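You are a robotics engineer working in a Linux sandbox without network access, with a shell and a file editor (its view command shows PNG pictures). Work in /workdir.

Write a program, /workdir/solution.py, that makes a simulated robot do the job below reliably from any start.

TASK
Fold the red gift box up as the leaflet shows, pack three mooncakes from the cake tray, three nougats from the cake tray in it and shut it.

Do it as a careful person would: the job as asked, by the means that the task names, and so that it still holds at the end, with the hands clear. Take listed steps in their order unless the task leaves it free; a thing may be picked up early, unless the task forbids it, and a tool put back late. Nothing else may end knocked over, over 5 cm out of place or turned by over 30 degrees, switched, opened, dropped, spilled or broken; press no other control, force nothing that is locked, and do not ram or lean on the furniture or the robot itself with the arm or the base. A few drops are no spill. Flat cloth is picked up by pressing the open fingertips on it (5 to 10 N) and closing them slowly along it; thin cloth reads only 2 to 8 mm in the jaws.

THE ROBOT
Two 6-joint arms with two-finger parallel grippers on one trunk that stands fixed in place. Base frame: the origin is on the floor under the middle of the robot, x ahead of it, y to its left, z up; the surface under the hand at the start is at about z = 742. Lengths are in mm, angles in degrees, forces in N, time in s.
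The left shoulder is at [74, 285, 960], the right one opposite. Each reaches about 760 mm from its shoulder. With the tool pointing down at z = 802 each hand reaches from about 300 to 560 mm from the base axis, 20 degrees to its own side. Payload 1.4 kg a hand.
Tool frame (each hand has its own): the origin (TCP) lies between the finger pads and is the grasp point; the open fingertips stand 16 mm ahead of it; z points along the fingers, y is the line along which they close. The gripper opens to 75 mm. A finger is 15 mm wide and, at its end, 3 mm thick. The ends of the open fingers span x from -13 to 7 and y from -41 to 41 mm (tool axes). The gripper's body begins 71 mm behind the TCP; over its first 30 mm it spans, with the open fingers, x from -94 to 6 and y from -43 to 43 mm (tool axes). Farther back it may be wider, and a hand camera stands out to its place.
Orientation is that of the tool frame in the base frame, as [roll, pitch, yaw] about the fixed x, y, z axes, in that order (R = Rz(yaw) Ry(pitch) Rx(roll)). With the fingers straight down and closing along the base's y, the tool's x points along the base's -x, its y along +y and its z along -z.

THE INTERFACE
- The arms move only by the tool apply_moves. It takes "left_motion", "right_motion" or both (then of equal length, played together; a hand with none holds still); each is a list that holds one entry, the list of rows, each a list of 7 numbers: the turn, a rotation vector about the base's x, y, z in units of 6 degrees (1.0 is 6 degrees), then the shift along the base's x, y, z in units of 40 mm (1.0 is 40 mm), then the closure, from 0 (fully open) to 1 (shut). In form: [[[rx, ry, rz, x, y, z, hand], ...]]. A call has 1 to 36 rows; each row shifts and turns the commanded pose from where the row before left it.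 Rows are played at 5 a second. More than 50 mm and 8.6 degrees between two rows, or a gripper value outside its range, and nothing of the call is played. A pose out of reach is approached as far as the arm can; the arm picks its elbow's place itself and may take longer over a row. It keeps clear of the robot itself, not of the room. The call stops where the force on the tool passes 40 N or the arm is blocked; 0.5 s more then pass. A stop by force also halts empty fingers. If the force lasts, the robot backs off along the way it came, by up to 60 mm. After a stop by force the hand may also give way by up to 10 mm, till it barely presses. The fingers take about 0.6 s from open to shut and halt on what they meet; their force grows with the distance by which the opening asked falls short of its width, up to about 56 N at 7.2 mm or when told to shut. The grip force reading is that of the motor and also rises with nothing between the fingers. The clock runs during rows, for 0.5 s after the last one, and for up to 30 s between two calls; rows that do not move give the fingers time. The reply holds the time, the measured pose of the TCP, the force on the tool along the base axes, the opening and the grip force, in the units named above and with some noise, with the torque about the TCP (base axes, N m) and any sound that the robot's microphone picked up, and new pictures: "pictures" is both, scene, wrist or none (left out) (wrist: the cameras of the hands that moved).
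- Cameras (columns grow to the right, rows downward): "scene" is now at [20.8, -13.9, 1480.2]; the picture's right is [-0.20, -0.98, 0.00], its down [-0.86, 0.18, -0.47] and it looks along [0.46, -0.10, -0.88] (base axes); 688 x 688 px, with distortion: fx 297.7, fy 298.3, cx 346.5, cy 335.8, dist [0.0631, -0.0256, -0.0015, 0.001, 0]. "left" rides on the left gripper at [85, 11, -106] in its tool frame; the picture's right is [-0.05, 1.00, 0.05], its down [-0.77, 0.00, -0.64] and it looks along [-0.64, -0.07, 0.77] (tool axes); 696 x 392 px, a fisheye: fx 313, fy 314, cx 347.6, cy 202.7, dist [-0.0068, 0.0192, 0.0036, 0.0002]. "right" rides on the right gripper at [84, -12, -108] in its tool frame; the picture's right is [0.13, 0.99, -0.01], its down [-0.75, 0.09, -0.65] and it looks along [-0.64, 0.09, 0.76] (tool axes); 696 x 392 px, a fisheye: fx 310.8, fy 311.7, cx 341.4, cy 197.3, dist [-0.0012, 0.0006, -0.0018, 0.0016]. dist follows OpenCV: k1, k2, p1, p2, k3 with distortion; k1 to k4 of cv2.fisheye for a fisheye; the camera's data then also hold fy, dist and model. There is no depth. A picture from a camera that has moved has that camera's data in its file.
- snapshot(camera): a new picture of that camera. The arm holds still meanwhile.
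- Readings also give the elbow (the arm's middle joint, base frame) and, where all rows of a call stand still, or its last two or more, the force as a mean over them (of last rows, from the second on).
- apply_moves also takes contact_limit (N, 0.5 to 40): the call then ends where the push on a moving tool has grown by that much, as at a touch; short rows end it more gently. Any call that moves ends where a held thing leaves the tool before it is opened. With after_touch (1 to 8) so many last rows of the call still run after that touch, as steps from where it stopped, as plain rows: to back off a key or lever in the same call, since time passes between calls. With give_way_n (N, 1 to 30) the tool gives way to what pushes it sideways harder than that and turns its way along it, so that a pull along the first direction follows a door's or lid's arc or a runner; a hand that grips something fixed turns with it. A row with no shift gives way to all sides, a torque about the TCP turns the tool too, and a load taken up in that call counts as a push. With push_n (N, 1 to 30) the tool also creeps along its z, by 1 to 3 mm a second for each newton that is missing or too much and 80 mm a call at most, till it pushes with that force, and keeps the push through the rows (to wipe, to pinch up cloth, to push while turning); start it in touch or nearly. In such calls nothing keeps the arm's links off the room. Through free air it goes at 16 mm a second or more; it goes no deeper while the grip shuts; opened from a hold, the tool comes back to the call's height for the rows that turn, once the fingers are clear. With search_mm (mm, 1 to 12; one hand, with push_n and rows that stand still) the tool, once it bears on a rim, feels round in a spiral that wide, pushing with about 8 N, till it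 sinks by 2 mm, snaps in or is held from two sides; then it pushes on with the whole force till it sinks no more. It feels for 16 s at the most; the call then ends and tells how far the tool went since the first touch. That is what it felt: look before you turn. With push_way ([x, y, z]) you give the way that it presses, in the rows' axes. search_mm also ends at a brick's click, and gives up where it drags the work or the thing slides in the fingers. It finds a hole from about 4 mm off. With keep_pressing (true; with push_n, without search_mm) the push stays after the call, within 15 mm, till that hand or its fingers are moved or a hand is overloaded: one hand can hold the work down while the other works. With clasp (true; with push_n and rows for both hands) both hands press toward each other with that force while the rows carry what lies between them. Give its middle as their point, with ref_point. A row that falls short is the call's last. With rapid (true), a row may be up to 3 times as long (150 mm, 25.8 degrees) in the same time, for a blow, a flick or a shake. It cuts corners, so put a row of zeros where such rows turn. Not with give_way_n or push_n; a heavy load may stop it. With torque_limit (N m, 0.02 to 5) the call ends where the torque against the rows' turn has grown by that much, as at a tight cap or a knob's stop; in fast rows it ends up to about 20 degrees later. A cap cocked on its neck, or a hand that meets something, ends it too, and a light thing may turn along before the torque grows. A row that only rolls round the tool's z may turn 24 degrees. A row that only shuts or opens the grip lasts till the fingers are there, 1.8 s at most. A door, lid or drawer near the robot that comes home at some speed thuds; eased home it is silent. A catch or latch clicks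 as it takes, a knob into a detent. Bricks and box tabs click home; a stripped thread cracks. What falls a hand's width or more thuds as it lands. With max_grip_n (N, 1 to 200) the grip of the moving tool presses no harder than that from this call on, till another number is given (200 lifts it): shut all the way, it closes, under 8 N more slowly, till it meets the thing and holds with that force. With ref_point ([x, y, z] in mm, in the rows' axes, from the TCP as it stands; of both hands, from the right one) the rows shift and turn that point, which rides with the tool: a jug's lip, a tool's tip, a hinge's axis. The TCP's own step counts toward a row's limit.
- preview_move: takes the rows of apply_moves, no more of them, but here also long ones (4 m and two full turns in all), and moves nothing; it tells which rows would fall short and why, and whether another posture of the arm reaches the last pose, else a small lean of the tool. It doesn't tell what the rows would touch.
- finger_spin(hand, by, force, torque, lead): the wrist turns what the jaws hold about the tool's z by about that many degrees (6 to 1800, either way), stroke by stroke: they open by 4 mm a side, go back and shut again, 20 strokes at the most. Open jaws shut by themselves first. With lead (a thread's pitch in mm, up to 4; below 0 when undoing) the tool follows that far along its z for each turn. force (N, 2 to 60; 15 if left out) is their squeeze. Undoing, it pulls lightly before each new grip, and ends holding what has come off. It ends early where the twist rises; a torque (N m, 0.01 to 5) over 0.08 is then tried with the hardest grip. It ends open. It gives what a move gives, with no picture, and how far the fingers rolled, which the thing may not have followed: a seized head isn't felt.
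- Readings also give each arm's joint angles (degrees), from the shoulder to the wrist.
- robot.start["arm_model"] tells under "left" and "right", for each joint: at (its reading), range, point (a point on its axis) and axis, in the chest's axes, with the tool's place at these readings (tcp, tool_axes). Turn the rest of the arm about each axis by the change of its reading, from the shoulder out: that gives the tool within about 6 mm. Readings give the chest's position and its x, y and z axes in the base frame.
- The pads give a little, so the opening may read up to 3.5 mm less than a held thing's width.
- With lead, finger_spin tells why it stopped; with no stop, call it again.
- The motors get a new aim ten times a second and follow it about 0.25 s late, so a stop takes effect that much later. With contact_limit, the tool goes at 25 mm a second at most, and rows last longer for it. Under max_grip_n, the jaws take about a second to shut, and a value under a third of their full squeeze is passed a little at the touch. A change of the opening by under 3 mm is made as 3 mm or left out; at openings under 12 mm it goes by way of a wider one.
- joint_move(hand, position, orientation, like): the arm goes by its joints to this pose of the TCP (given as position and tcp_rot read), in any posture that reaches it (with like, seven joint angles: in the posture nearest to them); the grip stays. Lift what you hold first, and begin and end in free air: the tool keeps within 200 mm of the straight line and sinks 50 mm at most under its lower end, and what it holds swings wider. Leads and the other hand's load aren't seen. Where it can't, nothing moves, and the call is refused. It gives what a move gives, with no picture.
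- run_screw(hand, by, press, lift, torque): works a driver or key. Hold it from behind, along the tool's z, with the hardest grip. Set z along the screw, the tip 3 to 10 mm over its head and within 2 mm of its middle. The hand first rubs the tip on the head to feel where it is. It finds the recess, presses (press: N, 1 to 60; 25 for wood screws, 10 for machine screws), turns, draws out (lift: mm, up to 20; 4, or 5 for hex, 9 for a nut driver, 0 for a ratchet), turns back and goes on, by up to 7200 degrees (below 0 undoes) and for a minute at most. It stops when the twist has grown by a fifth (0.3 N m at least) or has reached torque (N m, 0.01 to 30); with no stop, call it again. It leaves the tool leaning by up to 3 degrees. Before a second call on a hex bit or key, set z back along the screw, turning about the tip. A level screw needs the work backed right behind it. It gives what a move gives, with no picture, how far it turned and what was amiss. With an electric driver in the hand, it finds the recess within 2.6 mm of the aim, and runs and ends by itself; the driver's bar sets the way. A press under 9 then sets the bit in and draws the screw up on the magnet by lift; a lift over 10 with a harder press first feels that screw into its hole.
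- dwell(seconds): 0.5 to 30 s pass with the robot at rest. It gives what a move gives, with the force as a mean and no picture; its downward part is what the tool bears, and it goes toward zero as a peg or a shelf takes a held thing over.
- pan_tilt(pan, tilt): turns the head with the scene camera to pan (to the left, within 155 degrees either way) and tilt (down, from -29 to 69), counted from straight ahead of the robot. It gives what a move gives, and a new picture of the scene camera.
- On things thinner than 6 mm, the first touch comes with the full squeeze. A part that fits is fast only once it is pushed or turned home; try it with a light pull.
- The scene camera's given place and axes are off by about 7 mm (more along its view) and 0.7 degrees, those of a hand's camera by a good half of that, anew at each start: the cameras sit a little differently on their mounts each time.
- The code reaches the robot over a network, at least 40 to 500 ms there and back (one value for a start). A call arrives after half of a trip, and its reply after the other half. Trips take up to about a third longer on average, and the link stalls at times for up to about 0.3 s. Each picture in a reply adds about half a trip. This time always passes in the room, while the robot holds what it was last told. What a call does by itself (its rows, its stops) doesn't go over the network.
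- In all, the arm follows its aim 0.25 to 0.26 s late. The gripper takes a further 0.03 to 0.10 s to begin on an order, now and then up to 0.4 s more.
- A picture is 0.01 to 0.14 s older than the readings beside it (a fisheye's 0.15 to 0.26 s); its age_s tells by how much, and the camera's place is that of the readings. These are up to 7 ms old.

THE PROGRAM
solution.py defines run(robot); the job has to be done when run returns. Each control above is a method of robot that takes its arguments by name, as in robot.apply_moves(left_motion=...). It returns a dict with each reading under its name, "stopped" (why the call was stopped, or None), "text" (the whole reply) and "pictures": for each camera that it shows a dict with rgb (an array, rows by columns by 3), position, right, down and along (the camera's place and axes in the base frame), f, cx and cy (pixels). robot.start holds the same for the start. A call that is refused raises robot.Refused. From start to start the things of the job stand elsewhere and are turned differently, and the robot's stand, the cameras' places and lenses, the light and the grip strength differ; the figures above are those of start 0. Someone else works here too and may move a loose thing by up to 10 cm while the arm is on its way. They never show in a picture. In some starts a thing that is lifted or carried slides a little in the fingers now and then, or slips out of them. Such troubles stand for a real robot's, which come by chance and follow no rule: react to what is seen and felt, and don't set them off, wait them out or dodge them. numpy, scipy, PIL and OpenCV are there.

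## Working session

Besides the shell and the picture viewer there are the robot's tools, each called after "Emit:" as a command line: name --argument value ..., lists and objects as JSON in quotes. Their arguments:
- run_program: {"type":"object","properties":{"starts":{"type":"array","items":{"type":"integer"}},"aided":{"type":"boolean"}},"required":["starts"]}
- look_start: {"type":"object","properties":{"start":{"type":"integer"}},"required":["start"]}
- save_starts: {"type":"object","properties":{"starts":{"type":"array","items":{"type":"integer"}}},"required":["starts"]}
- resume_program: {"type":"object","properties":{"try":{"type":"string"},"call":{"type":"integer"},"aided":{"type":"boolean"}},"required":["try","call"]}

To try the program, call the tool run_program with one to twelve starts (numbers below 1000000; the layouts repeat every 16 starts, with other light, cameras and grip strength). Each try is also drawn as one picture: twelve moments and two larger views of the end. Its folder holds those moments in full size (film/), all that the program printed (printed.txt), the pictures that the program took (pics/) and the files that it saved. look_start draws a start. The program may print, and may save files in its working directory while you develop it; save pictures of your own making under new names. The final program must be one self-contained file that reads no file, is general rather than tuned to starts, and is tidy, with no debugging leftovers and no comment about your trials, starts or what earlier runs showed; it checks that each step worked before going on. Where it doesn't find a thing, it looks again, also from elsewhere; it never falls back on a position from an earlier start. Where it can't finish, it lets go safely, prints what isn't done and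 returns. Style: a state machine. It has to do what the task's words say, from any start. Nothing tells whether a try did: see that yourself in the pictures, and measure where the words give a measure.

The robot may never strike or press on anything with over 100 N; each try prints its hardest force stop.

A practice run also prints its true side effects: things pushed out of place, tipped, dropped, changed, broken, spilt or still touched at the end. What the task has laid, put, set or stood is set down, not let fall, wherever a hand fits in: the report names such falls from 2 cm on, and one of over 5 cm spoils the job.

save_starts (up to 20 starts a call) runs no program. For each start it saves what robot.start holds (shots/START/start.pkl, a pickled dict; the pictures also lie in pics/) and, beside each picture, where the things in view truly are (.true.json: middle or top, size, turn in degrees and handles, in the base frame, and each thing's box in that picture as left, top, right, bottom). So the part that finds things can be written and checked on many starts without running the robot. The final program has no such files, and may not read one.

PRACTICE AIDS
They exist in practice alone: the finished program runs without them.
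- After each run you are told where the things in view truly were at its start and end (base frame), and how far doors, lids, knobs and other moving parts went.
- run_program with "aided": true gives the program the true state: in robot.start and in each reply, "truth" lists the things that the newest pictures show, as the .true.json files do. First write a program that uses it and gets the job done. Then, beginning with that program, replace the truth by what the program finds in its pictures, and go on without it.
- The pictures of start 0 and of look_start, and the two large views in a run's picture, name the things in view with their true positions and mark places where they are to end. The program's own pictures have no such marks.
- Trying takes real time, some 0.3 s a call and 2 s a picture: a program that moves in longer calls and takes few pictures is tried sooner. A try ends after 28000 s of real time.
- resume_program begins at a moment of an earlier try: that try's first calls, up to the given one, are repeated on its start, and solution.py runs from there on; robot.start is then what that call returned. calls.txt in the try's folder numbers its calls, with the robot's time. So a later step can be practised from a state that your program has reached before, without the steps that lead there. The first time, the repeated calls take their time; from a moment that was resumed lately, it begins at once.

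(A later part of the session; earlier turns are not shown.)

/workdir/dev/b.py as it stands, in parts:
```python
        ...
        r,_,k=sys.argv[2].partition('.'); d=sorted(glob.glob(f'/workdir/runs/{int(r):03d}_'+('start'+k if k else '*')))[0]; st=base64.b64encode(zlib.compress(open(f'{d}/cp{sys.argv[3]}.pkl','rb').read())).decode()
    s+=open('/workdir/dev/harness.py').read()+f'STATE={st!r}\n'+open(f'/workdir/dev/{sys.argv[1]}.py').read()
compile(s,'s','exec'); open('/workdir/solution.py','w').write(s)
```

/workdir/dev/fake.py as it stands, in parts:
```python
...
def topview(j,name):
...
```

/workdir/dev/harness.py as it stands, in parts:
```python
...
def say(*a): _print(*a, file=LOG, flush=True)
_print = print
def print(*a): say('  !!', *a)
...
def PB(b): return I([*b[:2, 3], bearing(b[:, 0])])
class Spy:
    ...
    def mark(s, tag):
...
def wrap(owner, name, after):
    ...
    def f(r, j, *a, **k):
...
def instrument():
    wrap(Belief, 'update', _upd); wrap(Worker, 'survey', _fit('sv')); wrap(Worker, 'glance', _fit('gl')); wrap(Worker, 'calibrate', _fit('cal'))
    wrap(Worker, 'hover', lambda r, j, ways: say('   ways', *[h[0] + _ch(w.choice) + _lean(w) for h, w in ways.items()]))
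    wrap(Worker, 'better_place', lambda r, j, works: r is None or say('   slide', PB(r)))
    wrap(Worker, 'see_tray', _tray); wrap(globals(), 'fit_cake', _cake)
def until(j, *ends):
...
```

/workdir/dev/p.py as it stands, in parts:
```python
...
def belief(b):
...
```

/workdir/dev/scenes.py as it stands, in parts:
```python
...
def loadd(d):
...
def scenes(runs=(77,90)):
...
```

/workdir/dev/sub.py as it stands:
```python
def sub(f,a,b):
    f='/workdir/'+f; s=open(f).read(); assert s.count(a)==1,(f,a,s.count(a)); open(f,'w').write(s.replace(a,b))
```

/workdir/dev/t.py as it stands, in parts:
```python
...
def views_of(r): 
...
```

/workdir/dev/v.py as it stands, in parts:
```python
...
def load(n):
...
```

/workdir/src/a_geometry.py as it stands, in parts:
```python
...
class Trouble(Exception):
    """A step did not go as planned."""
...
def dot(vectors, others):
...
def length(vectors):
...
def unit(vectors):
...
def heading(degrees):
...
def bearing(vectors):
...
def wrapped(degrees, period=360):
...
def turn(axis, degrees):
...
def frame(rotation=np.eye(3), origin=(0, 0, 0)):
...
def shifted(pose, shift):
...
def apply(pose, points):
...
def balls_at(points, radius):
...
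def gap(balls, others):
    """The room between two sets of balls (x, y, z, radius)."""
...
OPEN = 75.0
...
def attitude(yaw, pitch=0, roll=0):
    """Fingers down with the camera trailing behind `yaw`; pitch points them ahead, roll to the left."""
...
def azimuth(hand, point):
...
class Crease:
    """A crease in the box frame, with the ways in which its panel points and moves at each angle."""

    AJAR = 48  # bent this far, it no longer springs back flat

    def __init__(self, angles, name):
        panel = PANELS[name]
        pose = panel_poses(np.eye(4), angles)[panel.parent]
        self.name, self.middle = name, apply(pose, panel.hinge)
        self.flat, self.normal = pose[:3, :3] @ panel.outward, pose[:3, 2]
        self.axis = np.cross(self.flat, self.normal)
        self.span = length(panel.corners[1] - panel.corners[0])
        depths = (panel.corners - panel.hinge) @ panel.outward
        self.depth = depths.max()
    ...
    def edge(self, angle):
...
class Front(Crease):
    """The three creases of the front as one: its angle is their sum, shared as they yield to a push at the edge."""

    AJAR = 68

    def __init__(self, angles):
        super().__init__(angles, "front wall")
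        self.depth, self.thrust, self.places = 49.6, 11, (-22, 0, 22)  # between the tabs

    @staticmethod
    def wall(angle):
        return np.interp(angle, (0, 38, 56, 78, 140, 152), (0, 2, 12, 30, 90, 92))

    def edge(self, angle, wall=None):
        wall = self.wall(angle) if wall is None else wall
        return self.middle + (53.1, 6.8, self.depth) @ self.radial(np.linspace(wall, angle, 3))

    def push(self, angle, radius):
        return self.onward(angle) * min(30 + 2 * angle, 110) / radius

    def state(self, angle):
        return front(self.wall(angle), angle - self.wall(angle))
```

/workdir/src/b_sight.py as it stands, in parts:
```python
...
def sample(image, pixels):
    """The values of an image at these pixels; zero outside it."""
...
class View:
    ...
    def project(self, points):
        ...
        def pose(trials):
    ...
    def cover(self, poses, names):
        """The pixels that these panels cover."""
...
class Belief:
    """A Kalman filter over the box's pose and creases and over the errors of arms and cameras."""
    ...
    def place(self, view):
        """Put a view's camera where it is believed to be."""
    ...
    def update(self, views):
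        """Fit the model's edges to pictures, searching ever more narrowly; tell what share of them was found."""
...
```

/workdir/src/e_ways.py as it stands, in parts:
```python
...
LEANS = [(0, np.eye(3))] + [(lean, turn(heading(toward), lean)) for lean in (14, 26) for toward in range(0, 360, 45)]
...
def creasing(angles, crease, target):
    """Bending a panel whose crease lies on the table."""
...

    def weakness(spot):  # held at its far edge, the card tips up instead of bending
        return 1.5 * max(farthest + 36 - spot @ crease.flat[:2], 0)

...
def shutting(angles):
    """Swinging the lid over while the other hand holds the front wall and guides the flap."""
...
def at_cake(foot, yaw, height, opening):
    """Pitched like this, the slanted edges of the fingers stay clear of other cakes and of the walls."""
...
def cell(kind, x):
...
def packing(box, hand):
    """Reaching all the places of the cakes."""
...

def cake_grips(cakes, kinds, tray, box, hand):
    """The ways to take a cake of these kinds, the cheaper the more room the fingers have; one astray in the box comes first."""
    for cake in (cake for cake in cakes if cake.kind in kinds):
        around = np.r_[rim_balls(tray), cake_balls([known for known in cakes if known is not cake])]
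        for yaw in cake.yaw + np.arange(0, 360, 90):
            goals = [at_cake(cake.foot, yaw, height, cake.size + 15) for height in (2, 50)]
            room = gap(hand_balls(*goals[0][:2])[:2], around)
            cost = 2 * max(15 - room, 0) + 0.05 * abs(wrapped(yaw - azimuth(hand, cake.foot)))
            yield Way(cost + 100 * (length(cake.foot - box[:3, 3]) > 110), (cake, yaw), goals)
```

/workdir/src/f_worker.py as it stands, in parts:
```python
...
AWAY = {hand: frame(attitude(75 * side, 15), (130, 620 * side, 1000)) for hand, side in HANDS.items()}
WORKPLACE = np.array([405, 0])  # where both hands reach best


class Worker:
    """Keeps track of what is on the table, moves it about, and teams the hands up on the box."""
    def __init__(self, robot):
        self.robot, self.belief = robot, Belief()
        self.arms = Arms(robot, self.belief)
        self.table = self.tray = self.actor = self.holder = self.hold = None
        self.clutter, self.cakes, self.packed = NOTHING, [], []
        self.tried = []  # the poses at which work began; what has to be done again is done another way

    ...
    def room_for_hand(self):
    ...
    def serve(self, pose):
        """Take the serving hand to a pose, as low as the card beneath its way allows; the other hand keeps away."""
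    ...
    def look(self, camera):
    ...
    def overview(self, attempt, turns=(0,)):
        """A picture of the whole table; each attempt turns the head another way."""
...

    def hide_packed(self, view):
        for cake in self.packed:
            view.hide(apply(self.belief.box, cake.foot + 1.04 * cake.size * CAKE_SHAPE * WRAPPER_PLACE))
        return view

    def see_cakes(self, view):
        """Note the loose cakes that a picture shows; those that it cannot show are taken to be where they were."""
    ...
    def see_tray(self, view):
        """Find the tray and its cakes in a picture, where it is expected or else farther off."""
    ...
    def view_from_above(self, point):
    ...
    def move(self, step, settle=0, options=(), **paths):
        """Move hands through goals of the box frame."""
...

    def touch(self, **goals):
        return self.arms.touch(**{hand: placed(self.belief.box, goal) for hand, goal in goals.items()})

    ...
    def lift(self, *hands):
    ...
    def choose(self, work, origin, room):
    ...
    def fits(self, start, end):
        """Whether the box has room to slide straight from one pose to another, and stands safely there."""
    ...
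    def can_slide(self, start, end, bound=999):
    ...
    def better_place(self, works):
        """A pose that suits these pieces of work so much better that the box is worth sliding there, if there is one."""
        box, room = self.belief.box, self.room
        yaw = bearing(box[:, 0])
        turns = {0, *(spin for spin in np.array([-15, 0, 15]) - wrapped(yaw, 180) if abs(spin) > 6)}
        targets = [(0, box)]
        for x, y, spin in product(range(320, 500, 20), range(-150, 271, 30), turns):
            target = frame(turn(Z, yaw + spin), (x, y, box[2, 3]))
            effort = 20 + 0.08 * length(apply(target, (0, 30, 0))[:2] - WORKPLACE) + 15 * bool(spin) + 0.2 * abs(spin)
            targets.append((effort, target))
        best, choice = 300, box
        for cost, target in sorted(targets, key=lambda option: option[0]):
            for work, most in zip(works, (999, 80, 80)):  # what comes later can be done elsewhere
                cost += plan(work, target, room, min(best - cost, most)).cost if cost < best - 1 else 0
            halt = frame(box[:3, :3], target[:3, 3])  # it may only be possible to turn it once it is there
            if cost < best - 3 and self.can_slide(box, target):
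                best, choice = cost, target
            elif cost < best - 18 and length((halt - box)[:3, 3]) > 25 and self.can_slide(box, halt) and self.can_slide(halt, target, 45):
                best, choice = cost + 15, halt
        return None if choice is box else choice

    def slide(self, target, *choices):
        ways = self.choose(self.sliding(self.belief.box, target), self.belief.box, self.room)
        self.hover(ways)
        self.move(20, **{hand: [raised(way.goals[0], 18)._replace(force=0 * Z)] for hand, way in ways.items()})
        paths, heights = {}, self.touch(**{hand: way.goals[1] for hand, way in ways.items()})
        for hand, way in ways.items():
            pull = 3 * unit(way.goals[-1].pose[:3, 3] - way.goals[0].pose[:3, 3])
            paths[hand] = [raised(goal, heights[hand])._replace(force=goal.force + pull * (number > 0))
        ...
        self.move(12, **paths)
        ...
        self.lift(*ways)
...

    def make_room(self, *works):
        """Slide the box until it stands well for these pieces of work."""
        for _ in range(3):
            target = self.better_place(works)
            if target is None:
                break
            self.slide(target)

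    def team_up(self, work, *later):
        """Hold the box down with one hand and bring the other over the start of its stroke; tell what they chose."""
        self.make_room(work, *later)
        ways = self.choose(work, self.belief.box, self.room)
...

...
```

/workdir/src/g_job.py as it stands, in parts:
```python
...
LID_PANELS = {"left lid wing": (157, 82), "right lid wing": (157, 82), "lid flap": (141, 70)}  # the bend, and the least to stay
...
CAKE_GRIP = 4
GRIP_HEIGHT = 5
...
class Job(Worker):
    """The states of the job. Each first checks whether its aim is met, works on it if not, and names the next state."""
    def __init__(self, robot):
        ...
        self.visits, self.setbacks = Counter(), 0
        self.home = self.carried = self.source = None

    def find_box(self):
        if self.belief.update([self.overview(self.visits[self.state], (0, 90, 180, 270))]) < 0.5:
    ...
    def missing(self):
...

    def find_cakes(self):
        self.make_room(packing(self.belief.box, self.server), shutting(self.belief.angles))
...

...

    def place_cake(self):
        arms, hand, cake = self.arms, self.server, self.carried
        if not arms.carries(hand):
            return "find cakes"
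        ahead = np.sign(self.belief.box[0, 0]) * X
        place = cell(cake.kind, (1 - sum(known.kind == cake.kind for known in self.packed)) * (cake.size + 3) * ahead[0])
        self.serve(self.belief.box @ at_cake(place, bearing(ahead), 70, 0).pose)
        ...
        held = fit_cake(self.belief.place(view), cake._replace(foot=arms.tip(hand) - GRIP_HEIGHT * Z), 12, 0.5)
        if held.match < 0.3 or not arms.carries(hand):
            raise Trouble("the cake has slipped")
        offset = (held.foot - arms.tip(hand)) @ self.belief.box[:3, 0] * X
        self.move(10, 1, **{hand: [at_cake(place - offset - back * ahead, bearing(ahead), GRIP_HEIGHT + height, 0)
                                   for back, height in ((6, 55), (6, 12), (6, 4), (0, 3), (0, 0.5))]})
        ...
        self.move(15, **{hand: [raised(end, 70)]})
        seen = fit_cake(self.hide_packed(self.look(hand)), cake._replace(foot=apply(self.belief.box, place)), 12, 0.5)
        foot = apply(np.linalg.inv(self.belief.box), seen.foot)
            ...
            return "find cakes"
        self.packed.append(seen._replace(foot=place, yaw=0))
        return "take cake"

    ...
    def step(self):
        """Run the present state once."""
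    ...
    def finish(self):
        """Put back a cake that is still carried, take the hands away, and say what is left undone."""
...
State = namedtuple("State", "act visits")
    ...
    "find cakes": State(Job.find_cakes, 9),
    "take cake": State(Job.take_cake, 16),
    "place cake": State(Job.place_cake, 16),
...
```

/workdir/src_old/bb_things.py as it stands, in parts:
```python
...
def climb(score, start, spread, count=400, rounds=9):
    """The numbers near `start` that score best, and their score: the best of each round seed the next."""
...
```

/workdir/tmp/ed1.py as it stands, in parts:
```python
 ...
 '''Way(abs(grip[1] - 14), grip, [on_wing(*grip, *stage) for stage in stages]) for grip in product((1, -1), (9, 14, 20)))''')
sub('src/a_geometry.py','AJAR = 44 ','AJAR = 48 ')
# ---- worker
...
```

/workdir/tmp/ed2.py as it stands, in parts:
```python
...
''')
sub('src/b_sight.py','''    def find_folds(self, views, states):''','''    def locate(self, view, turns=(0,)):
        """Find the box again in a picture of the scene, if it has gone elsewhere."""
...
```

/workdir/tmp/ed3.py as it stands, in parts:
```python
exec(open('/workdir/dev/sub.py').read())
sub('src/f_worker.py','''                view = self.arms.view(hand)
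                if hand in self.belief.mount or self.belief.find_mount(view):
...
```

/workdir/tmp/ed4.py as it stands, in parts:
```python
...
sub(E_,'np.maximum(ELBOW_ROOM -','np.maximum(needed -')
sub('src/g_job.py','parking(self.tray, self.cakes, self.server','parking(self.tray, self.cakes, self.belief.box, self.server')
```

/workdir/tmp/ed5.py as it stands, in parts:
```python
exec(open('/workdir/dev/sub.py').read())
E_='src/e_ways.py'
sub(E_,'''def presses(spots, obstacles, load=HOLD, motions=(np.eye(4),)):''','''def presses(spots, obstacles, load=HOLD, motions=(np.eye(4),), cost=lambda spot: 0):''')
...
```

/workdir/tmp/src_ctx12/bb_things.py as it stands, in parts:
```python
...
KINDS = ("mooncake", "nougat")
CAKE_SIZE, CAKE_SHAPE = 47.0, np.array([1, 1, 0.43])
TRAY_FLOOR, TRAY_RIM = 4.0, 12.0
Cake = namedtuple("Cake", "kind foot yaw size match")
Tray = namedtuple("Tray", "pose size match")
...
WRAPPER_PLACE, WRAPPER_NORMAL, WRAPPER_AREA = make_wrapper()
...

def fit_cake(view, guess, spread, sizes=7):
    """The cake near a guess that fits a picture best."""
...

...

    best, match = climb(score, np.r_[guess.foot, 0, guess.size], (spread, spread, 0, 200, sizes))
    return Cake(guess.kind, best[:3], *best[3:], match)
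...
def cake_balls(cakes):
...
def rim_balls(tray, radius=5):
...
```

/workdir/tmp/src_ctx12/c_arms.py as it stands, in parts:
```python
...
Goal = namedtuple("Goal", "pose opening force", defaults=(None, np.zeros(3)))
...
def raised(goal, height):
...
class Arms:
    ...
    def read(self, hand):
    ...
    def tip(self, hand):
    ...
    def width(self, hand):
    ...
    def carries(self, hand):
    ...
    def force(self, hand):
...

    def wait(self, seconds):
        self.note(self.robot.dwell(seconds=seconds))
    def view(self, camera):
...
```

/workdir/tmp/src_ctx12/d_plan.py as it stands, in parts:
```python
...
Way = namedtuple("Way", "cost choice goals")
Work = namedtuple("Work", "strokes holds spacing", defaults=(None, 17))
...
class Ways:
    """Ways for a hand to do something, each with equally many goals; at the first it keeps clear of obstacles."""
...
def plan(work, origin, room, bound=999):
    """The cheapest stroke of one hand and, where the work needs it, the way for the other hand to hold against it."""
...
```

```bash
cd /workdir && cat > tmp/ed6.py <<'E'
exec(open('/workdir/dev/sub.py').read())
sub('src/e_ways.py','''    def weakness(spot):  # held at its far edge, the card tips up instead of bending
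        return 1.5 * max(farthest + 36 - spot''','''    def weakness(spot):
        return 1.5 * max(farthest + crease.LEVER - spot''')
sub('src/a_geometry.py','''no longer springs back flat
''','''no longer springs back flat
    LEVER = 36  # held nearer to its far edge than this, the card tips up instead of bending
''')
sub('src/a_geometry.py','    AJAR = 68\n','    AJAR, LEVER = 68, 0\n')
E
python tmp/ed6.py; cat > dev/e9.py <<'E'
def main(j):
    box=j.belief.box; A=j.belief.angles
    topview(j,'top')
    n=[n for n in LID_PANELS if A[n]<70][0]; _print(n,PB(box))
    works=[creasing(A,Crease(A,m),157) for m in LID_PANELS][:2]
    for yaw in (-15,2,15):
        _print('yaw',yaw)
        for y in range(-150,31,30):
            o=''
            for x in range(320,500,20):
                t=frame(turn(Z,yaw),(x,y,box[2,3])); c=[min(plan(w,t,j.room,99).cost,99) for w in works]
                o+=' '+'/'.join('%2.0f'%v for v in c)+('.' if not j.fits(box,t) else 'S' if c[0]<99 and j.can_slide(box,t) else 'f')
            _print('%4d'%y,o.replace('99','--'))
E
python dev/b.py e9 97.40 497 && python dev/fake.py 24
```

```text
left lid wing (363,-35,2)
yaw -15
-150  68/86. 64/--. 76/--. 80/--. 82/--. 86/--. 95/--. --/--. --/--.
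-120  73/85. 73/--. 75/--. 77/--. 80/--. 87/--. --/--. --/--. --/--.
 -90  69/77. 71/--. 73/--. 75/--. 82/--. --/--. --/--. --/--. --/--.
 -60  68/74. 70/--. 74/--. 81/--. --/--. --/--. --/--. --/--. --/--.
 -30  72/81. 76/--. 81/--. --/--. --/--. --/--. --/--. --/--. --/--.
   0  79/--. 83/--. --/--. --/--. --/--. --/--. --/--. --/--. --/--.
  30  --/--. --/--. --/--. --/--. --/--. --/--. --/--. --/--. --/--.
yaw 2
-150  --/--. --/83. --/75. 70/64. 72/51. 85/61. 92/--. --/--. --/--.
-120  --/--. --/70. --/69. 70/52. 71/48. 89/59. --/--. --/--. --/--.
 -90  --/--. --/70. --/70. 69/49. 70/54. --/76. --/--. --/--. --/--.
 -60  --/--. --/72. --/70. 72/83. 79/--. --/--. --/--. --/--. --/--.
 -30  --/--f --/69f --/--f --/93. --/--. --/--. --/--. --/--. --/--.
   0  --/--f --/96f --/--f --/--. --/--. --/--. --/--. --/--. --/--.
  30  --/--f --/--f --/--f --/--. --/--. --/--. --/--. --/--. --/--.
yaw 15
-150  --/--. --/--. --/--. --/87. --/77. --/83. 60/89. 64/98. 73/--.
-120  --/--. --/--. --/--. --/--. --/72. --/74. 62/88. 61/92. 87/--.
 -90  --/--. --/--. --/--. --/96. --/66. --/66. 61/75. 61/81. 98/92.
 -60  --/--f --/--. --/--. --/89. --/61. --/60. 67/68. 80/78. 91/96.
 -30  --/--f --/--f --/--f --/82f --/60f --/61f 73/79. 86/91. 95/--.
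   0  --/--f --/--f --/--f --/77f --/66f --/--f --/--. --/--. --/--.
  30  --/--f --/--f --/--f --/72f --/82f --/--. --/--. --/--. --/--.
24 cpu 19 |e
```

View /workdir/tmp/top.png

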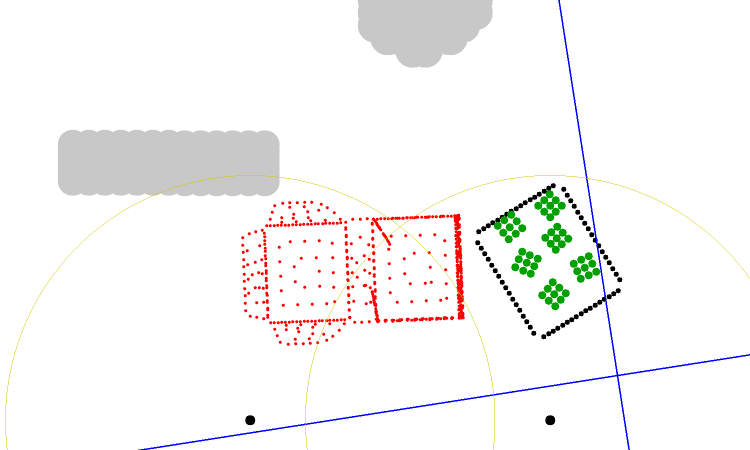

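```bash
cd /workdir && cat > dev/e9.py <<'E'
def main(j):
    box=j.belief.box; A=j.belief.angles
    works=[creasing(A,Crease(A,m),157) for m in LID_PANELS][:2]
    R=np.random.default_rng(0); o=[]; n=0; t0=_time.time()
    for x,y,yaw in R.uniform((300,-90,-25),(490,40,30),(1500,3)):
        t=frame(turn(Z,yaw),(x,y,box[2,3]))
        if j.fits(box,t):
            n+=1; c=plan(works[0],t,j.room,200).cost
            if c<200: o.append('%s%.0f%s'%(PB(t),c,'S' if j.can_slide(box,t) else ''))
    _print(n,_time.time()-t0,*sorted(o))
E
python dev/b.py e9 97.40 497 && python dev/fake.py 24
```

```text
366 13.302179098129272 (301,13,-11)170S (304,3,-14)85S (305,-3,-13)88S (308,-18,-15)72S (311,29,-10)124S (312,8,-10)132S (314,-18,-14)73S (316,-2,-10)98S (318,-15,-14)74S (321,-17,-15)74S (324,-10,-10)83S (328,-16,-7)91S (333,-26,-5)108S (334,-18,-7)87S (368,-16,3)141S (369,-19,2)129S (383,-27,5)107S (406,-40,9)77S (461,-6,25)79S
24 cpu 14 |e
```

```bash
cd /workdir && cat > tmp/ed7.py <<'E'
exec(open('/workdir/dev/sub.py').read())
W='src/f_worker.py'; J='src/g_job.py'; T='src/bb_things.py'; E_='src/e_ways.py'
# ---- finer search for a place
s=open('/workdir/'+W).read()
a=s.index('        yaw = bearing(box[:, 0])\n        turns'); b=s.index('        return None if choice is box else choice')
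s=s[:a]+'''        askew = wrapped(bearing(box[:, 0]), 180)
        grid = list(product(range(320, 500, 20), range(-150, 271, 30), (askew, -15, 0, 15)))
        odd = np.random.default_rng(len(self.tried)).uniform((300, -120, -25), (490, 180, 30), (2500, 3))
        targets = [(0, box)]
        for places, extra in ((grid, 20), (odd, 120)):  # odd places are a last resort
            for x, y, spin in {(x, y, (yaw - askew) * (abs(yaw - askew) > 6)) for x, y, yaw in places}:
                target = frame(turn(Z, spin) @ box[:3, :3], (x, y, box[2, 3]))
                effort = 0.08 * length(apply(target, (0, 30, 0))[:2] - WORKPLACE) + 15 * bool(spin) + 0.2 * abs(spin)
                targets.append((extra + effort, target))
        best, choice = 420, box
        for cost, target in sorted(targets, key=lambda option: option[0]):
            if cost > (best if best == 420 else min(best, 120)):
                break
            halt = frame(box[:3, :3], target[:3, 3])  # it may only be possible to turn it once it is there
            detour = length((halt - box)[:3, 3]) > 25 and self.fits(box, halt) and self.fits(halt, target)
            if not detour and not self.fits(box, target) and target is not box:
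                continue
            for work, most in zip(works, (200, 80, 80)):  # what comes later can be done elsewhere
                cost += plan(work, target, room, min(best - cost, most)).cost if cost < best - 1 else 0
            if cost < best - 3 and self.can_slide(box, target):
                best, choice = cost, target
            elif cost < best - 18 and detour and self.can_slide(box, halt) and self.can_slide(halt, target, 45):
                best, choice = cost + 15, halt
'''+s[b:]
E
sed -n '/def better_place/,/def slide/p' src/f_worker.py | head -5; grep -n "WRAPPER\|CAKE_SHAPE" src/*.py | cut -c1-80
```

```text
    def better_place(self, works):
        """A pose that suits these pieces of work so much better that the box is worth sliding there, if there is one."""
        box, room = self.belief.box, self.room
        yaw = bearing(box[:, 0])
        turns = {0, *(spin for spin in np.array([-15, 0, 15]) - wrapped(yaw, 180) if abs(spin) > 6)}
src/bb_things.py:5:CAKE_SIZE, CAKE_SHAPE = 47.0, np.array([1, 1, 0.43])
src/bb_things.py:19:        patches += [(normal / 2 + x * np.cross(normal, Z) + 
src/bb_things.py:23:WRAPPER_PLACE, WRAPPER_NORMAL, WRAPPER_AREA = make_wrapper()
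src/bb_things.py:31:    around = guess.foot + WRAPPER_PLACE * (guess.size * CAKE
src/bb_things.py:37:        points = trials[:, None, :3] + sizes[:, None, None] 
src/bb_things.py:38:        shown = np.maximum(WRAPPER_NORMAL @ turns @ sight, 0
src/f_worker.py:112:            view.hide(apply(self.belief.box, cake.foot + 1.0
```

```bash
cd /workdir && cat > tmp/ed7.py <<'E'
exec(open('/workdir/dev/sub.py').read())
W='src/f_worker.py'; J='src/g_job.py'; T='src/bb_things.py'; E_='src/e_ways.py'
def cut(f,a,b,new):
    s=open('/workdir/'+f).read(); i=s.index(a); k=s.index(b,i); open('/workdir/'+f,'w').write(s[:i]+new+s[k:])
cut(W,'    def better_place(','    def slide(','''    def best_place(self, works, places):
        """The pose that best suits these pieces of work, counting the effort of sliding the box to it; None if none does."""
        box, room = self.belief.box, self.room
        targets, askew = [(0, box)], wrapped(bearing(box[:, 0]), 180)
        for x, y, spin in {(x, y, spin * (abs(spin) > 6)) for x, y, yaw in places for spin in (0, yaw - askew)}:
            target = frame(turn(Z, spin) @ box[:3, :3], (x, y, box[2, 3]))
            effort = 20 + 0.08 * length(apply(target, (0, 30, 0))[:2] - WORKPLACE) + 15 * bool(spin) + 0.2 * abs(spin)
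            targets.append((effort, target))
        best, choice = 330, None
        for cost, target in sorted(targets, key=lambda option: option[0]):
            if cost > best - 3:
                break
            halt = frame(box[:3, :3], target[:3, 3])  # it may only be possible to turn it once it is there
            detour = length((halt - box)[:3, 3]) > 25 and self.fits(halt, target)
            if not (detour or target is box or self.fits(box, target)):
                continue
            for work, most in zip(works, (999, 80, 80)):  # what comes later can be done elsewhere
                cost += plan(work, target, room, min(best - cost, most)).cost if cost < best - 1 else 0
            if cost < best - 3 and self.can_slide(box, target):
                best, choice = cost, target
            elif cost < best - 18 and detour and self.can_slide(box, halt) and self.can_slide(halt, target, 45):
                best, choice = cost + 15, halt
        return choice

''')
cut(W,'        for _ in range(3):\n            target = self.better','    def team_up','''        for _ in range(3):
            target = self.best_place(works, PLACES)
            if target is None:
                target = self.best_place(works, self.random.uniform((300, -150, -25), (490, 180, 30), (2000, 3)))
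            if target is None or np.allclose(target, self.belief.box):
                break
            self.slide(target)

''')
sub(W,'''# where both hands reach best
''','''# where both hands reach best
PLACES = list(product(range(320, 500, 20), range(-150, 271, 30), (-15, 0, 15)))  # x, y and turn
''')
sub(W,'self.robot, self.belief = robot, Belief()','self.robot, self.belief, self.random = robot, Belief(), np.random.default_rng(0)')
sub('dev/harness.py',"wrap(Worker, 'better_place', lambda r, j, works: r is None or say('   slide', PB(r)))","wrap(Worker, 'best_place', lambda r, j, *a: r is None or np.allclose(r, j.belief.box) or say('   slide', PB(r)))")
# ---- cakes
sub(T,'Cake = namedtuple("Cake", "kind foot yaw size match")','Cake = namedtuple("Cake", "kind foot yaw size match")')
cut(T,'def fit_cake(','    best, match = climb(score, np.r_[guess.foot','''def fit_cake(view, guess, spread, sizes=7, tilt=0):
    """The cake near a guess that fits a picture best; with a tilt of 90 it stands on edge."""
    colour, sight = view.colours[guess.kind], unit(view.pose[:3, 3] - guess.foot)
    around = guess.foot + WRAPPER_PLACE * (guess.size * CAKE_SHAPE + (spread, spread, 0))
    full = max(np.percentile(sample(colour, view.project(around)), 93), 0.25)
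    votes = np.clip(6 * colour / full - 2.7, -1, 1) * np.maximum(view.clear, colour > full / 2)
    places, normals = np.array([WRAPPER_PLACE * CAKE_SHAPE, WRAPPER_NORMAL]) @ turn(X, tilt)
    places -= (0, (places[:, 1].min() + places[:, 1].max()) / 2, places[:, 2].min())

    def score(trials):
        turns, sizes = turn(Z, -trials[:, 3]), trials[:, 4]
        points = trials[:, None, :3] + sizes[:, None, None] * places @ turns
        shown = np.maximum(normals @ turns @ sight, 0) * WRAPPER_AREA
        return dot(sample(votes, view.project(points)), shown) * (sizes / guess.size) ** 2

''')
sub(W,'''    def hide_packed(self, view):
''','''    def hide_packed(self, view):
        """Disregard the packed cakes in a picture, and expect no cake to show through a wall."""
        poses = self.belief.poses()
        outside = [name for name, pose in poses.items() if (view.pose - pose)[:3, 3] @ pose[:3, 2] < 0]
        view.clear *= 1 - view.cover(poses, outside)
''')
E
python tmp/ed7.py; python dev/b.py full; cat > dev/pk.py <<'E'
# after-placement fits and held fits on logged pictures
exec(open('/workdir/dev/scenes.py').read())
import re,os,types
for k in ARGS[1:]:
    d='/workdir/runs/%03d_start%s'%(int(ARGS[0]),k); L={e['n']:e for e in loadd(d)}; o=[]
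    for n in map(int,re.findall(r'== place cake @(\d+)',open(d+'/log.txt').read())):
        e=L[n]
        if not e['B'] or e['r']['right_grasp_force']>2 or not any(L[n-i]['B'] for i in(3,4,5)): continue
        cps=sorted(int(f[2:-4]) for f in os.listdir(d) if f.startswith('cp')); st=pickle.load(open(d+'/cp%d.pkl'%max(c for c in cps if c<n),'rb'))[4]
        B=belief(e['B']); P=[Cake(*c[2]) for c in st['packed']]; cake=Cake(*st['carried'][2])
        j=types.SimpleNamespace(belief=B,packed=P); v=Worker.hide_packed(j,B.place(views_of(e['r'])[0]))
        m=sum(c.kind==cake.kind for c in P); place=cell(cake.kind,(1-m)*(cake.size+3)*np.sign(B.box[0,0]))
        s=fit_cake(v,cake._replace(foot=apply(B.box,place)),6,.5); f=apply(np.linalg.inv(B.box),s.foot)
        oth=[q for q in KINDS if q!=cake.kind][0]; m2=sum(c.kind==oth for c in P)
        neg=fit_cake(v,cake._replace(kind=oth,foot=apply(B.box,cell(oth,(1-m2)*(cake.size+3)*np.sign(B.box[0,0])))),6,.5).match if 0<m2<3 else None
        o.append('%s%d(%.0f,%.0f)%.2f%s'%(cake.kind[0],m,*(f-place)[:2],s.match,'' if neg is None else '[%.2f]'%neg))
    print(k,' '.join(o))
E
python dev/pk.py 97 32 33 36 37 41 42 43 45 46 47
```

```text
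32 m0(6,3)0.55 n0(-3,2)0.68[-0.56] m1(5,1)0.37[-0.46] n1(4,-0)0.73[-0.59] m2(-4,1)0.46[-0.53] n2(4,-1)0.43
33 n0(-1,-2)0.78 m0(1,0)0.67[-0.39] n1(0,2)0.57[-0.49] n2(-1,-2)0.49[-0.40] m1(6,1)0.52 m2(-3,1)0.35
36 n0(2,-1)0.67 m0(1,1)0.69[-0.55] m1(6,-0)0.52[-0.50] n1(4,0)0.67[-0.59] n2(-6,-2)0.35[-0.42] m2(-0,-0)0.42
37 m0(3,2)0.76 n0(1,1)0.79[-0.33] n1(4,1)0.53[-0.47] n2(6,1)0.50[-0.42] m1(1,0)0.75 m2(-0,-0)0.47
41 m0(-2,3)0.66 n0(-5,1)0.80[-0.30] n1(2,2)0.62[-0.30] n2(2,0)0.58[-0.36] m1(3,0)0.64
42 n0(-3,1)0.76 n1(-4,1)0.63 n2(2,-0)0.46 m0(-2,0)0.74 m1(-4,0)0.64 m2(2,3)0.49
43 m0(-4,0)0.88 m1(0,-0)0.68 n0(-5,3)0.73[0.01] m2(6,1)0.53[-0.39] n1(1,2)0.74 n2(6,1)0.65
45 m0(1,2)0.73 n0(-4,-1)0.63[-0.55] n1(-2,1)0.59[-0.52] n2(4,-1)0.67[-0.48] m1(2,-1)0.66 m2(0,-1)0.42
46 m0(-1,-2)0.61 n0(0,-3)0.73[-0.10] m1(-6,-2)0.64[-0.44] n1(-2,0)0.72[0.01] m2(6,-1)0.42[-0.41] n2(2,-1)0.43
47 n0(-2,1)0.72 m0(2,2)0.83[-0.03] n1(3,2)0.56[-0.53] n2(6,-1)0.62[-0.45] m1(3,-0)0.65 m2(3,-1)0.56
```

```bash
cd /workdir && cat >> dev/sub.py <<'E'
def cut(f,a,b,new):
    s=open('/workdir/'+f).read(); i=s.index(a); k=s.index(b,i); open('/workdir/'+f,'w').write(s[:i]+new+s[k:])
W='src/f_worker.py'; J='src/g_job.py'; T='src/bb_things.py'; E_='src/e_ways.py'; C='src/c_arms.py'; G='src/a_geometry.py'; S='src/b_sight.py'; P='src/d_plan.py'
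E
cat > tmp/ed8.py <<'E'
exec(open('/workdir/dev/sub.py').read())
cut(C,'    def touch(','    def wait(','''    def feel(self, depth, **goals):
        """Lower hands through their goals until they bear on something; tell how far above its goal each one does."""
        self.move(20, **{hand: [Goal(shifted(goal.pose, height * Z)) for height in (15, 8, 3)] for hand, goal in goals.items()})
        friction, heights = {hand: np.clip(self.force(hand)[2], 0, 6) for hand in goals}, {}
        for height in np.arange(1, -depth, -1.5):
            self.move(**{hand: [Goal(shifted(goals[hand].pose, height * Z), None, -2 * Z)] for hand in goals.keys() - heights})
            for hand in goals.keys() - heights:
                if self.force(hand)[2] > friction[hand] + 4:
                    heights[hand] = self.tip(hand)[2] - goals[hand].pose[2, 3]
            if len(heights) == len(goals):
                break
        return heights

    def touch(self, **goals):
        heights = self.feel(16, **goals)
        if len(heights) < len(goals):
            raise Trouble("the fingertips found nothing to bear on")
        return heights

''')
sub(E_,'''def cake_grips(cakes, kinds''','''def probes(foot):
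    """The ways to come down on a cake with shut fingertips, however it lies."""
    return [Way(lean, None, [Goal(frame(tilt @ attitude(yaw), foot + height * Z), 0, -3 * Z) for height in (55, 25)])
            for (lean, tilt), yaw in product(LEANS, range(0, 360, 45))]


def cake_grips(cakes, kinds''')
sub(J,'self.home = self.carried = self.source = None\n','''self.home = self.carried = self.source = None
        self.settled = None  # the loose cakes that are known to lie flat and free
''')
cut(J,'    def find_cakes(','    def place_cake(','''    def wanted(self):
        return [cake for cake in self.cakes if cake.kind in self.missing()]

    def strays(self):
        return [cake for cake in self.wanted() if all(length(cake.foot - known.foot) > 20 for known in self.settled)]

    def find_cakes(self):
        self.make_room(packing(self.belief.box, self.server), shutting(self.belief.angles))
        self.see_tray(self.overview(self.visits[self.state]))
        for point in (self.supply, *(self.belief.box[:3, 3] + ahead * X for ahead in (0, 130, -80))):
            if not self.wanted():
                self.see_cakes(self.view_from_above(point))
        if not self.wanted():
            raise Trouble("no more cakes are in sight")
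        return "take cake"

    def settle_cake(self):
        """A cake may stand on edge, lean or lie cramped; then a fingertip on its top draws it to where there is room."""
        arms, hand, stray = self.arms, self.server, self.strays()[0]
        upright = fit_cake(self.hide_packed(self.view_from_above(stray.foot)), stray._replace(size=CAKE_SIZE), 20, 5, 90)
        others = [cake for cake in self.cakes if cake is not stray]
        around = np.r_[self.room_for_hand.obstacles, rim_balls(self.tray), cake_balls(others),
                       balls_at(apply(self.belief.box, cake_balls(self.packed)[:, :3]), 8)]

        def room(shift):
            return gap(cake_balls([stray._replace(foot=upright.foot + shift)]), around)

        press = self.choose(Work(Ways(probes(upright.foot), hands=[hand])), np.eye(4), self.room_for_hand)[hand].goals[0]
        self.serve(raised(press, 25).pose)
        arms.move(10, 6, **{hand: [Goal(raised(press, 25).pose, 0)]})
        shifts = 40 * heading(upright.yaw + np.arange(90, 450, 45))
        cramped = room(0) < min(max(map(room, shifts)) - 10, 6)
        height = arms.feel(42 if cramped else 26, **{hand: press}).get(hand)
        if height is None:
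            self.settled = [*self.settled, stray]
        else:
            shift = max(shifts[::4] if height > -12 else shifts, key=room)
            arms.move(4, 2, **{hand: [press._replace(pose=shifted(press.pose, share * shift + height * Z)) for share in (0, 1.2)]})
            self.cakes = [*others, stray._replace(foot=upright.foot + shift)]
        self.lift(hand)
        return "take cake"

    def take_cake(self):
        arms, hand = self.arms, self.server
        if not self.missing():
            return "shut lid"
        if self.wanted():
            self.see_cakes(self.view_from_above(np.mean([cake.foot for cake in self.wanted()], 0)))
        if not self.wanted():
            return "find cakes"
        self.settled = self.cakes if self.settled is None else self.settled
        if self.strays():
            return "settle cake"
        self.settled = []
        grips = Ways(cake_grips(self.cakes, self.missing(), self.tray, self.belief.box, hand), hands=[hand])
        cake, yaw = self.choose(Work(grips), np.eye(4), self.room_for_hand)[hand].choice
        self.settled = self.cakes = [known for known in self.cakes if known is not cake]
        self.serve(at_cake(cake.foot, yaw, 50, OPEN).pose)
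        seen = fit_cake(self.hide_packed(self.look(hand)), cake._replace(size=CAKE_SIZE), 20)
        if seen.match < 0.4 or abs(wrapped(seen.yaw - yaw, 90)) > 20:
            return "find cakes"
        at = partial(at_cake, seen.foot, yaw + wrapped(seen.yaw - yaw, 90))
        arms.move(15, 1, **{hand: [at(30, seen.size + 15)]})
        height = arms.touch(**{hand: at(3, None)})[hand] + 1.5 + GRIP_HEIGHT
        arms.move(10, 6, dict(max_grip_n=CAKE_GRIP), **{hand: [at(height, None), at(height, None), at(height, 0)]})
        if abs(arms.width(hand) - CAKE_SIZE) > 9:
            arms.move(10, 3, **{hand: [at(height, seen.size + 15)]})
            raise Trouble("the fingers did not close on the cake")
        self.carried, self.source = seen._replace(size=arms.width(hand) + 1), at(height, 0)
        arms.move(12, **{hand: [at(height + 32, 0)]})
        return "place cake"

''')
sub(J,'''        if held.match < 0.3 or not arms.carries(hand):
            raise Trouble("the cake has slipped")
        offset = (held.foot - arms.tip(hand)) @ self.belief.box[:3, 0] * X
''','''        if not arms.carries(hand):
            raise Trouble("the cake has slipped out")
        offset = (held.foot - arms.tip(hand)) @ self.belief.box[:3, 0] * X * (held.match > 0.1)
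''')
cut(J,'        seen = fit_cake(self.hide_packed(self.look(hand)), cake._replace(foot=apply','        self.packed.append','''        seen = fit_cake(self.hide_packed(self.look(hand)), cake._replace(foot=apply(self.belief.box, place)), 6, 0.5)
        if seen.match < 0.15:
            return "find cakes"
''')
sub(J,'''    "take cake": State(Job.take_cake, 16),''','''    "settle cake": State(Job.settle_cake, 16),
    "take cake": State(Job.take_cake, 34),''')
E
python tmp/ed8.py; cat > dev/e5.py <<'E'
def main(j):
    until(j,'raise sides')
    j.slide(frame(j.belief.box[:3,:3],(400,40,j.belief.box[2,3]))); SPY.mark('slid')
    j.make_room=lambda *a:None
    j.state='find cakes'; A=j.arms; h=j.server
    SPY.mark=lambda t,m=SPY.mark: (j.__dict__.pop('make_room',0),m(t),j.__dict__.update(make_room=lambda *a:None))
    k=int(round(j.home[0] if j.home is not None else 0))
    for case in range(3):
        until(j,'place cake')
        if j.state!='place cake': break
        pose=A.pose(h); src=j.source.pose[:3,3]; yaw=bearing(-pose[:,0]); near=min(j.cakes,key=lambda c:length(c.foot-src)).foot
        say('CASE',case)
        if case==0:   # on edge
            A.move(12,2,**{h:[Goal(frame(attitude(azimuth(h,src),18),src+60*Z),0),Goal(frame(attitude(azimuth(h,src),72),src+60*Z),0)]})
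        elif case==1: # on a neighbour
            A.move(12,2,**{h:[Goal(frame(pose[:3,:3],near+33*unit((src-near)*(1,1,0))+36*Z),0)]})
        else:         # on the rim
            r=rim_balls(j.tray)[:,:3]; r=r[length(r-src).argmin()]
            A.move(12,2,**{h:[Goal(frame(pose[:3,:3],r*(1,1,0)+(src[2]+30)*Z),0)]})
        A.move(12,4,**{h:[Goal(A.pose(h),75)]}); j.lift(h)
        j.step(); until(j,'place cake'); j.step()
    until(j,'shut lid'); say('END',j.state); j.finish()
E
python dev/b.py e5 && (python dev/fake.py 17 2>&1 | tail -3); python dev/b.py full && (python dev/fake.py 24 & python dev/fake.py 13; wait); python dev/b.py e5
```

```text
17 cpu 9 |fb|ft|ct|s|fc|tc CASE 0 UNREACH ['run', 'main'] right (390,-400,812) (-17,33,172,-97,90,-0) DECK ['run', 'main'] right (390,-400,812) (-3) UNREACH ['run', 'main'] right (390,-400,812) (-17,33,172,-97,90,-0) DECK ['run', 'main'] right (390,-400,812) (-3) UNREACH ['main', 'lift'] right (390,-400,812) (-17,33,172,-97,90,-0) DECK ['main', 'lift'] right (390,-400,812) (-3)|fc|tc|tc CASE 1|fc|tc|tc CASE 2|fc|tc !! find cakes: no more cakes are in sight|fc|r !! find cakes: no more cakes are in sight|fc|r !! find cakes: no more cakes are in sight|fc|r !! find cakes: no more cakes are in sight|fc|r !! find cakes: no more cakes are in sight|fc|r END stuck !! Not done: find cakes, settle cake, take cake, place cake, shut lid, clear box, return tray, check lid|e
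24 cpu 149 |fb|ft|ct slide (380,60,5)|rs|rs|te|te|te|te|rf|rf slide (440,-30,15)|cl slide (420,-30,15)|cl|cl slide (400,30,0)|rb|fc......|sl|cb|cb|rt|rt|cl END done|e
13 cpu 173 |fb|ft|ct slide (380,60,-4)|rs slide (340,150,-4)|rs slide (420,240,-4)|te slide (360,30,-4)|te|te|te|rf|rf slide (440,-60,15)|cl|cl|cl slide (380,0,-15)|rb|fc......|sl|cb|rt|rt|cl END done|e
```

```bash
cd /workdir && python - <<'E'
exec(open('/workdir/dev/sub.py').read())
sub('dev/e5.py','''        until(j,'place cake')
        if''','''        if case==0: globals()['at_cake']=lambda foot,yaw,height,opening:Goal(frame(attitude(yaw,-12),foot+height*Z),opening)
        until(j,'place cake'); globals()['at_cake']=AC
        if''')
sub('dev/e5.py','def main(j):','AC=at_cake\ndef main(j):')
sub('dev/e5.py','Goal(frame(attitude(azimuth(h,src),72),src+60*Z),0)]','Goal(frame(attitude(azimuth(h,src),62),src+60*Z),0),Goal(frame(attitude(azimuth(h,src),62),src+26*Z),0)]')
sub('dev/e5.py',"j.lift(h)\n","j.lift(h); j.lift(h)\n")
E
python dev/b.py e5 && W=300 python dev/fake.py 17 2>&1 | tail -3
```

```text
17 cpu 10 |fb|ft|ct|s|fc|tc CASE 0|fc|tc|tc CASE 1|fc|tc|tc CASE 2|fc|tc !! find cakes: no more cakes are in sight|fc|r !! find cakes: no more cakes are in sight|fc|r !! find cakes: no more cakes are in sight|fc|r !! find cakes: no more cakes are in sight|fc|r !! find cakes: no more cakes are in sight|fc|r EN
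```

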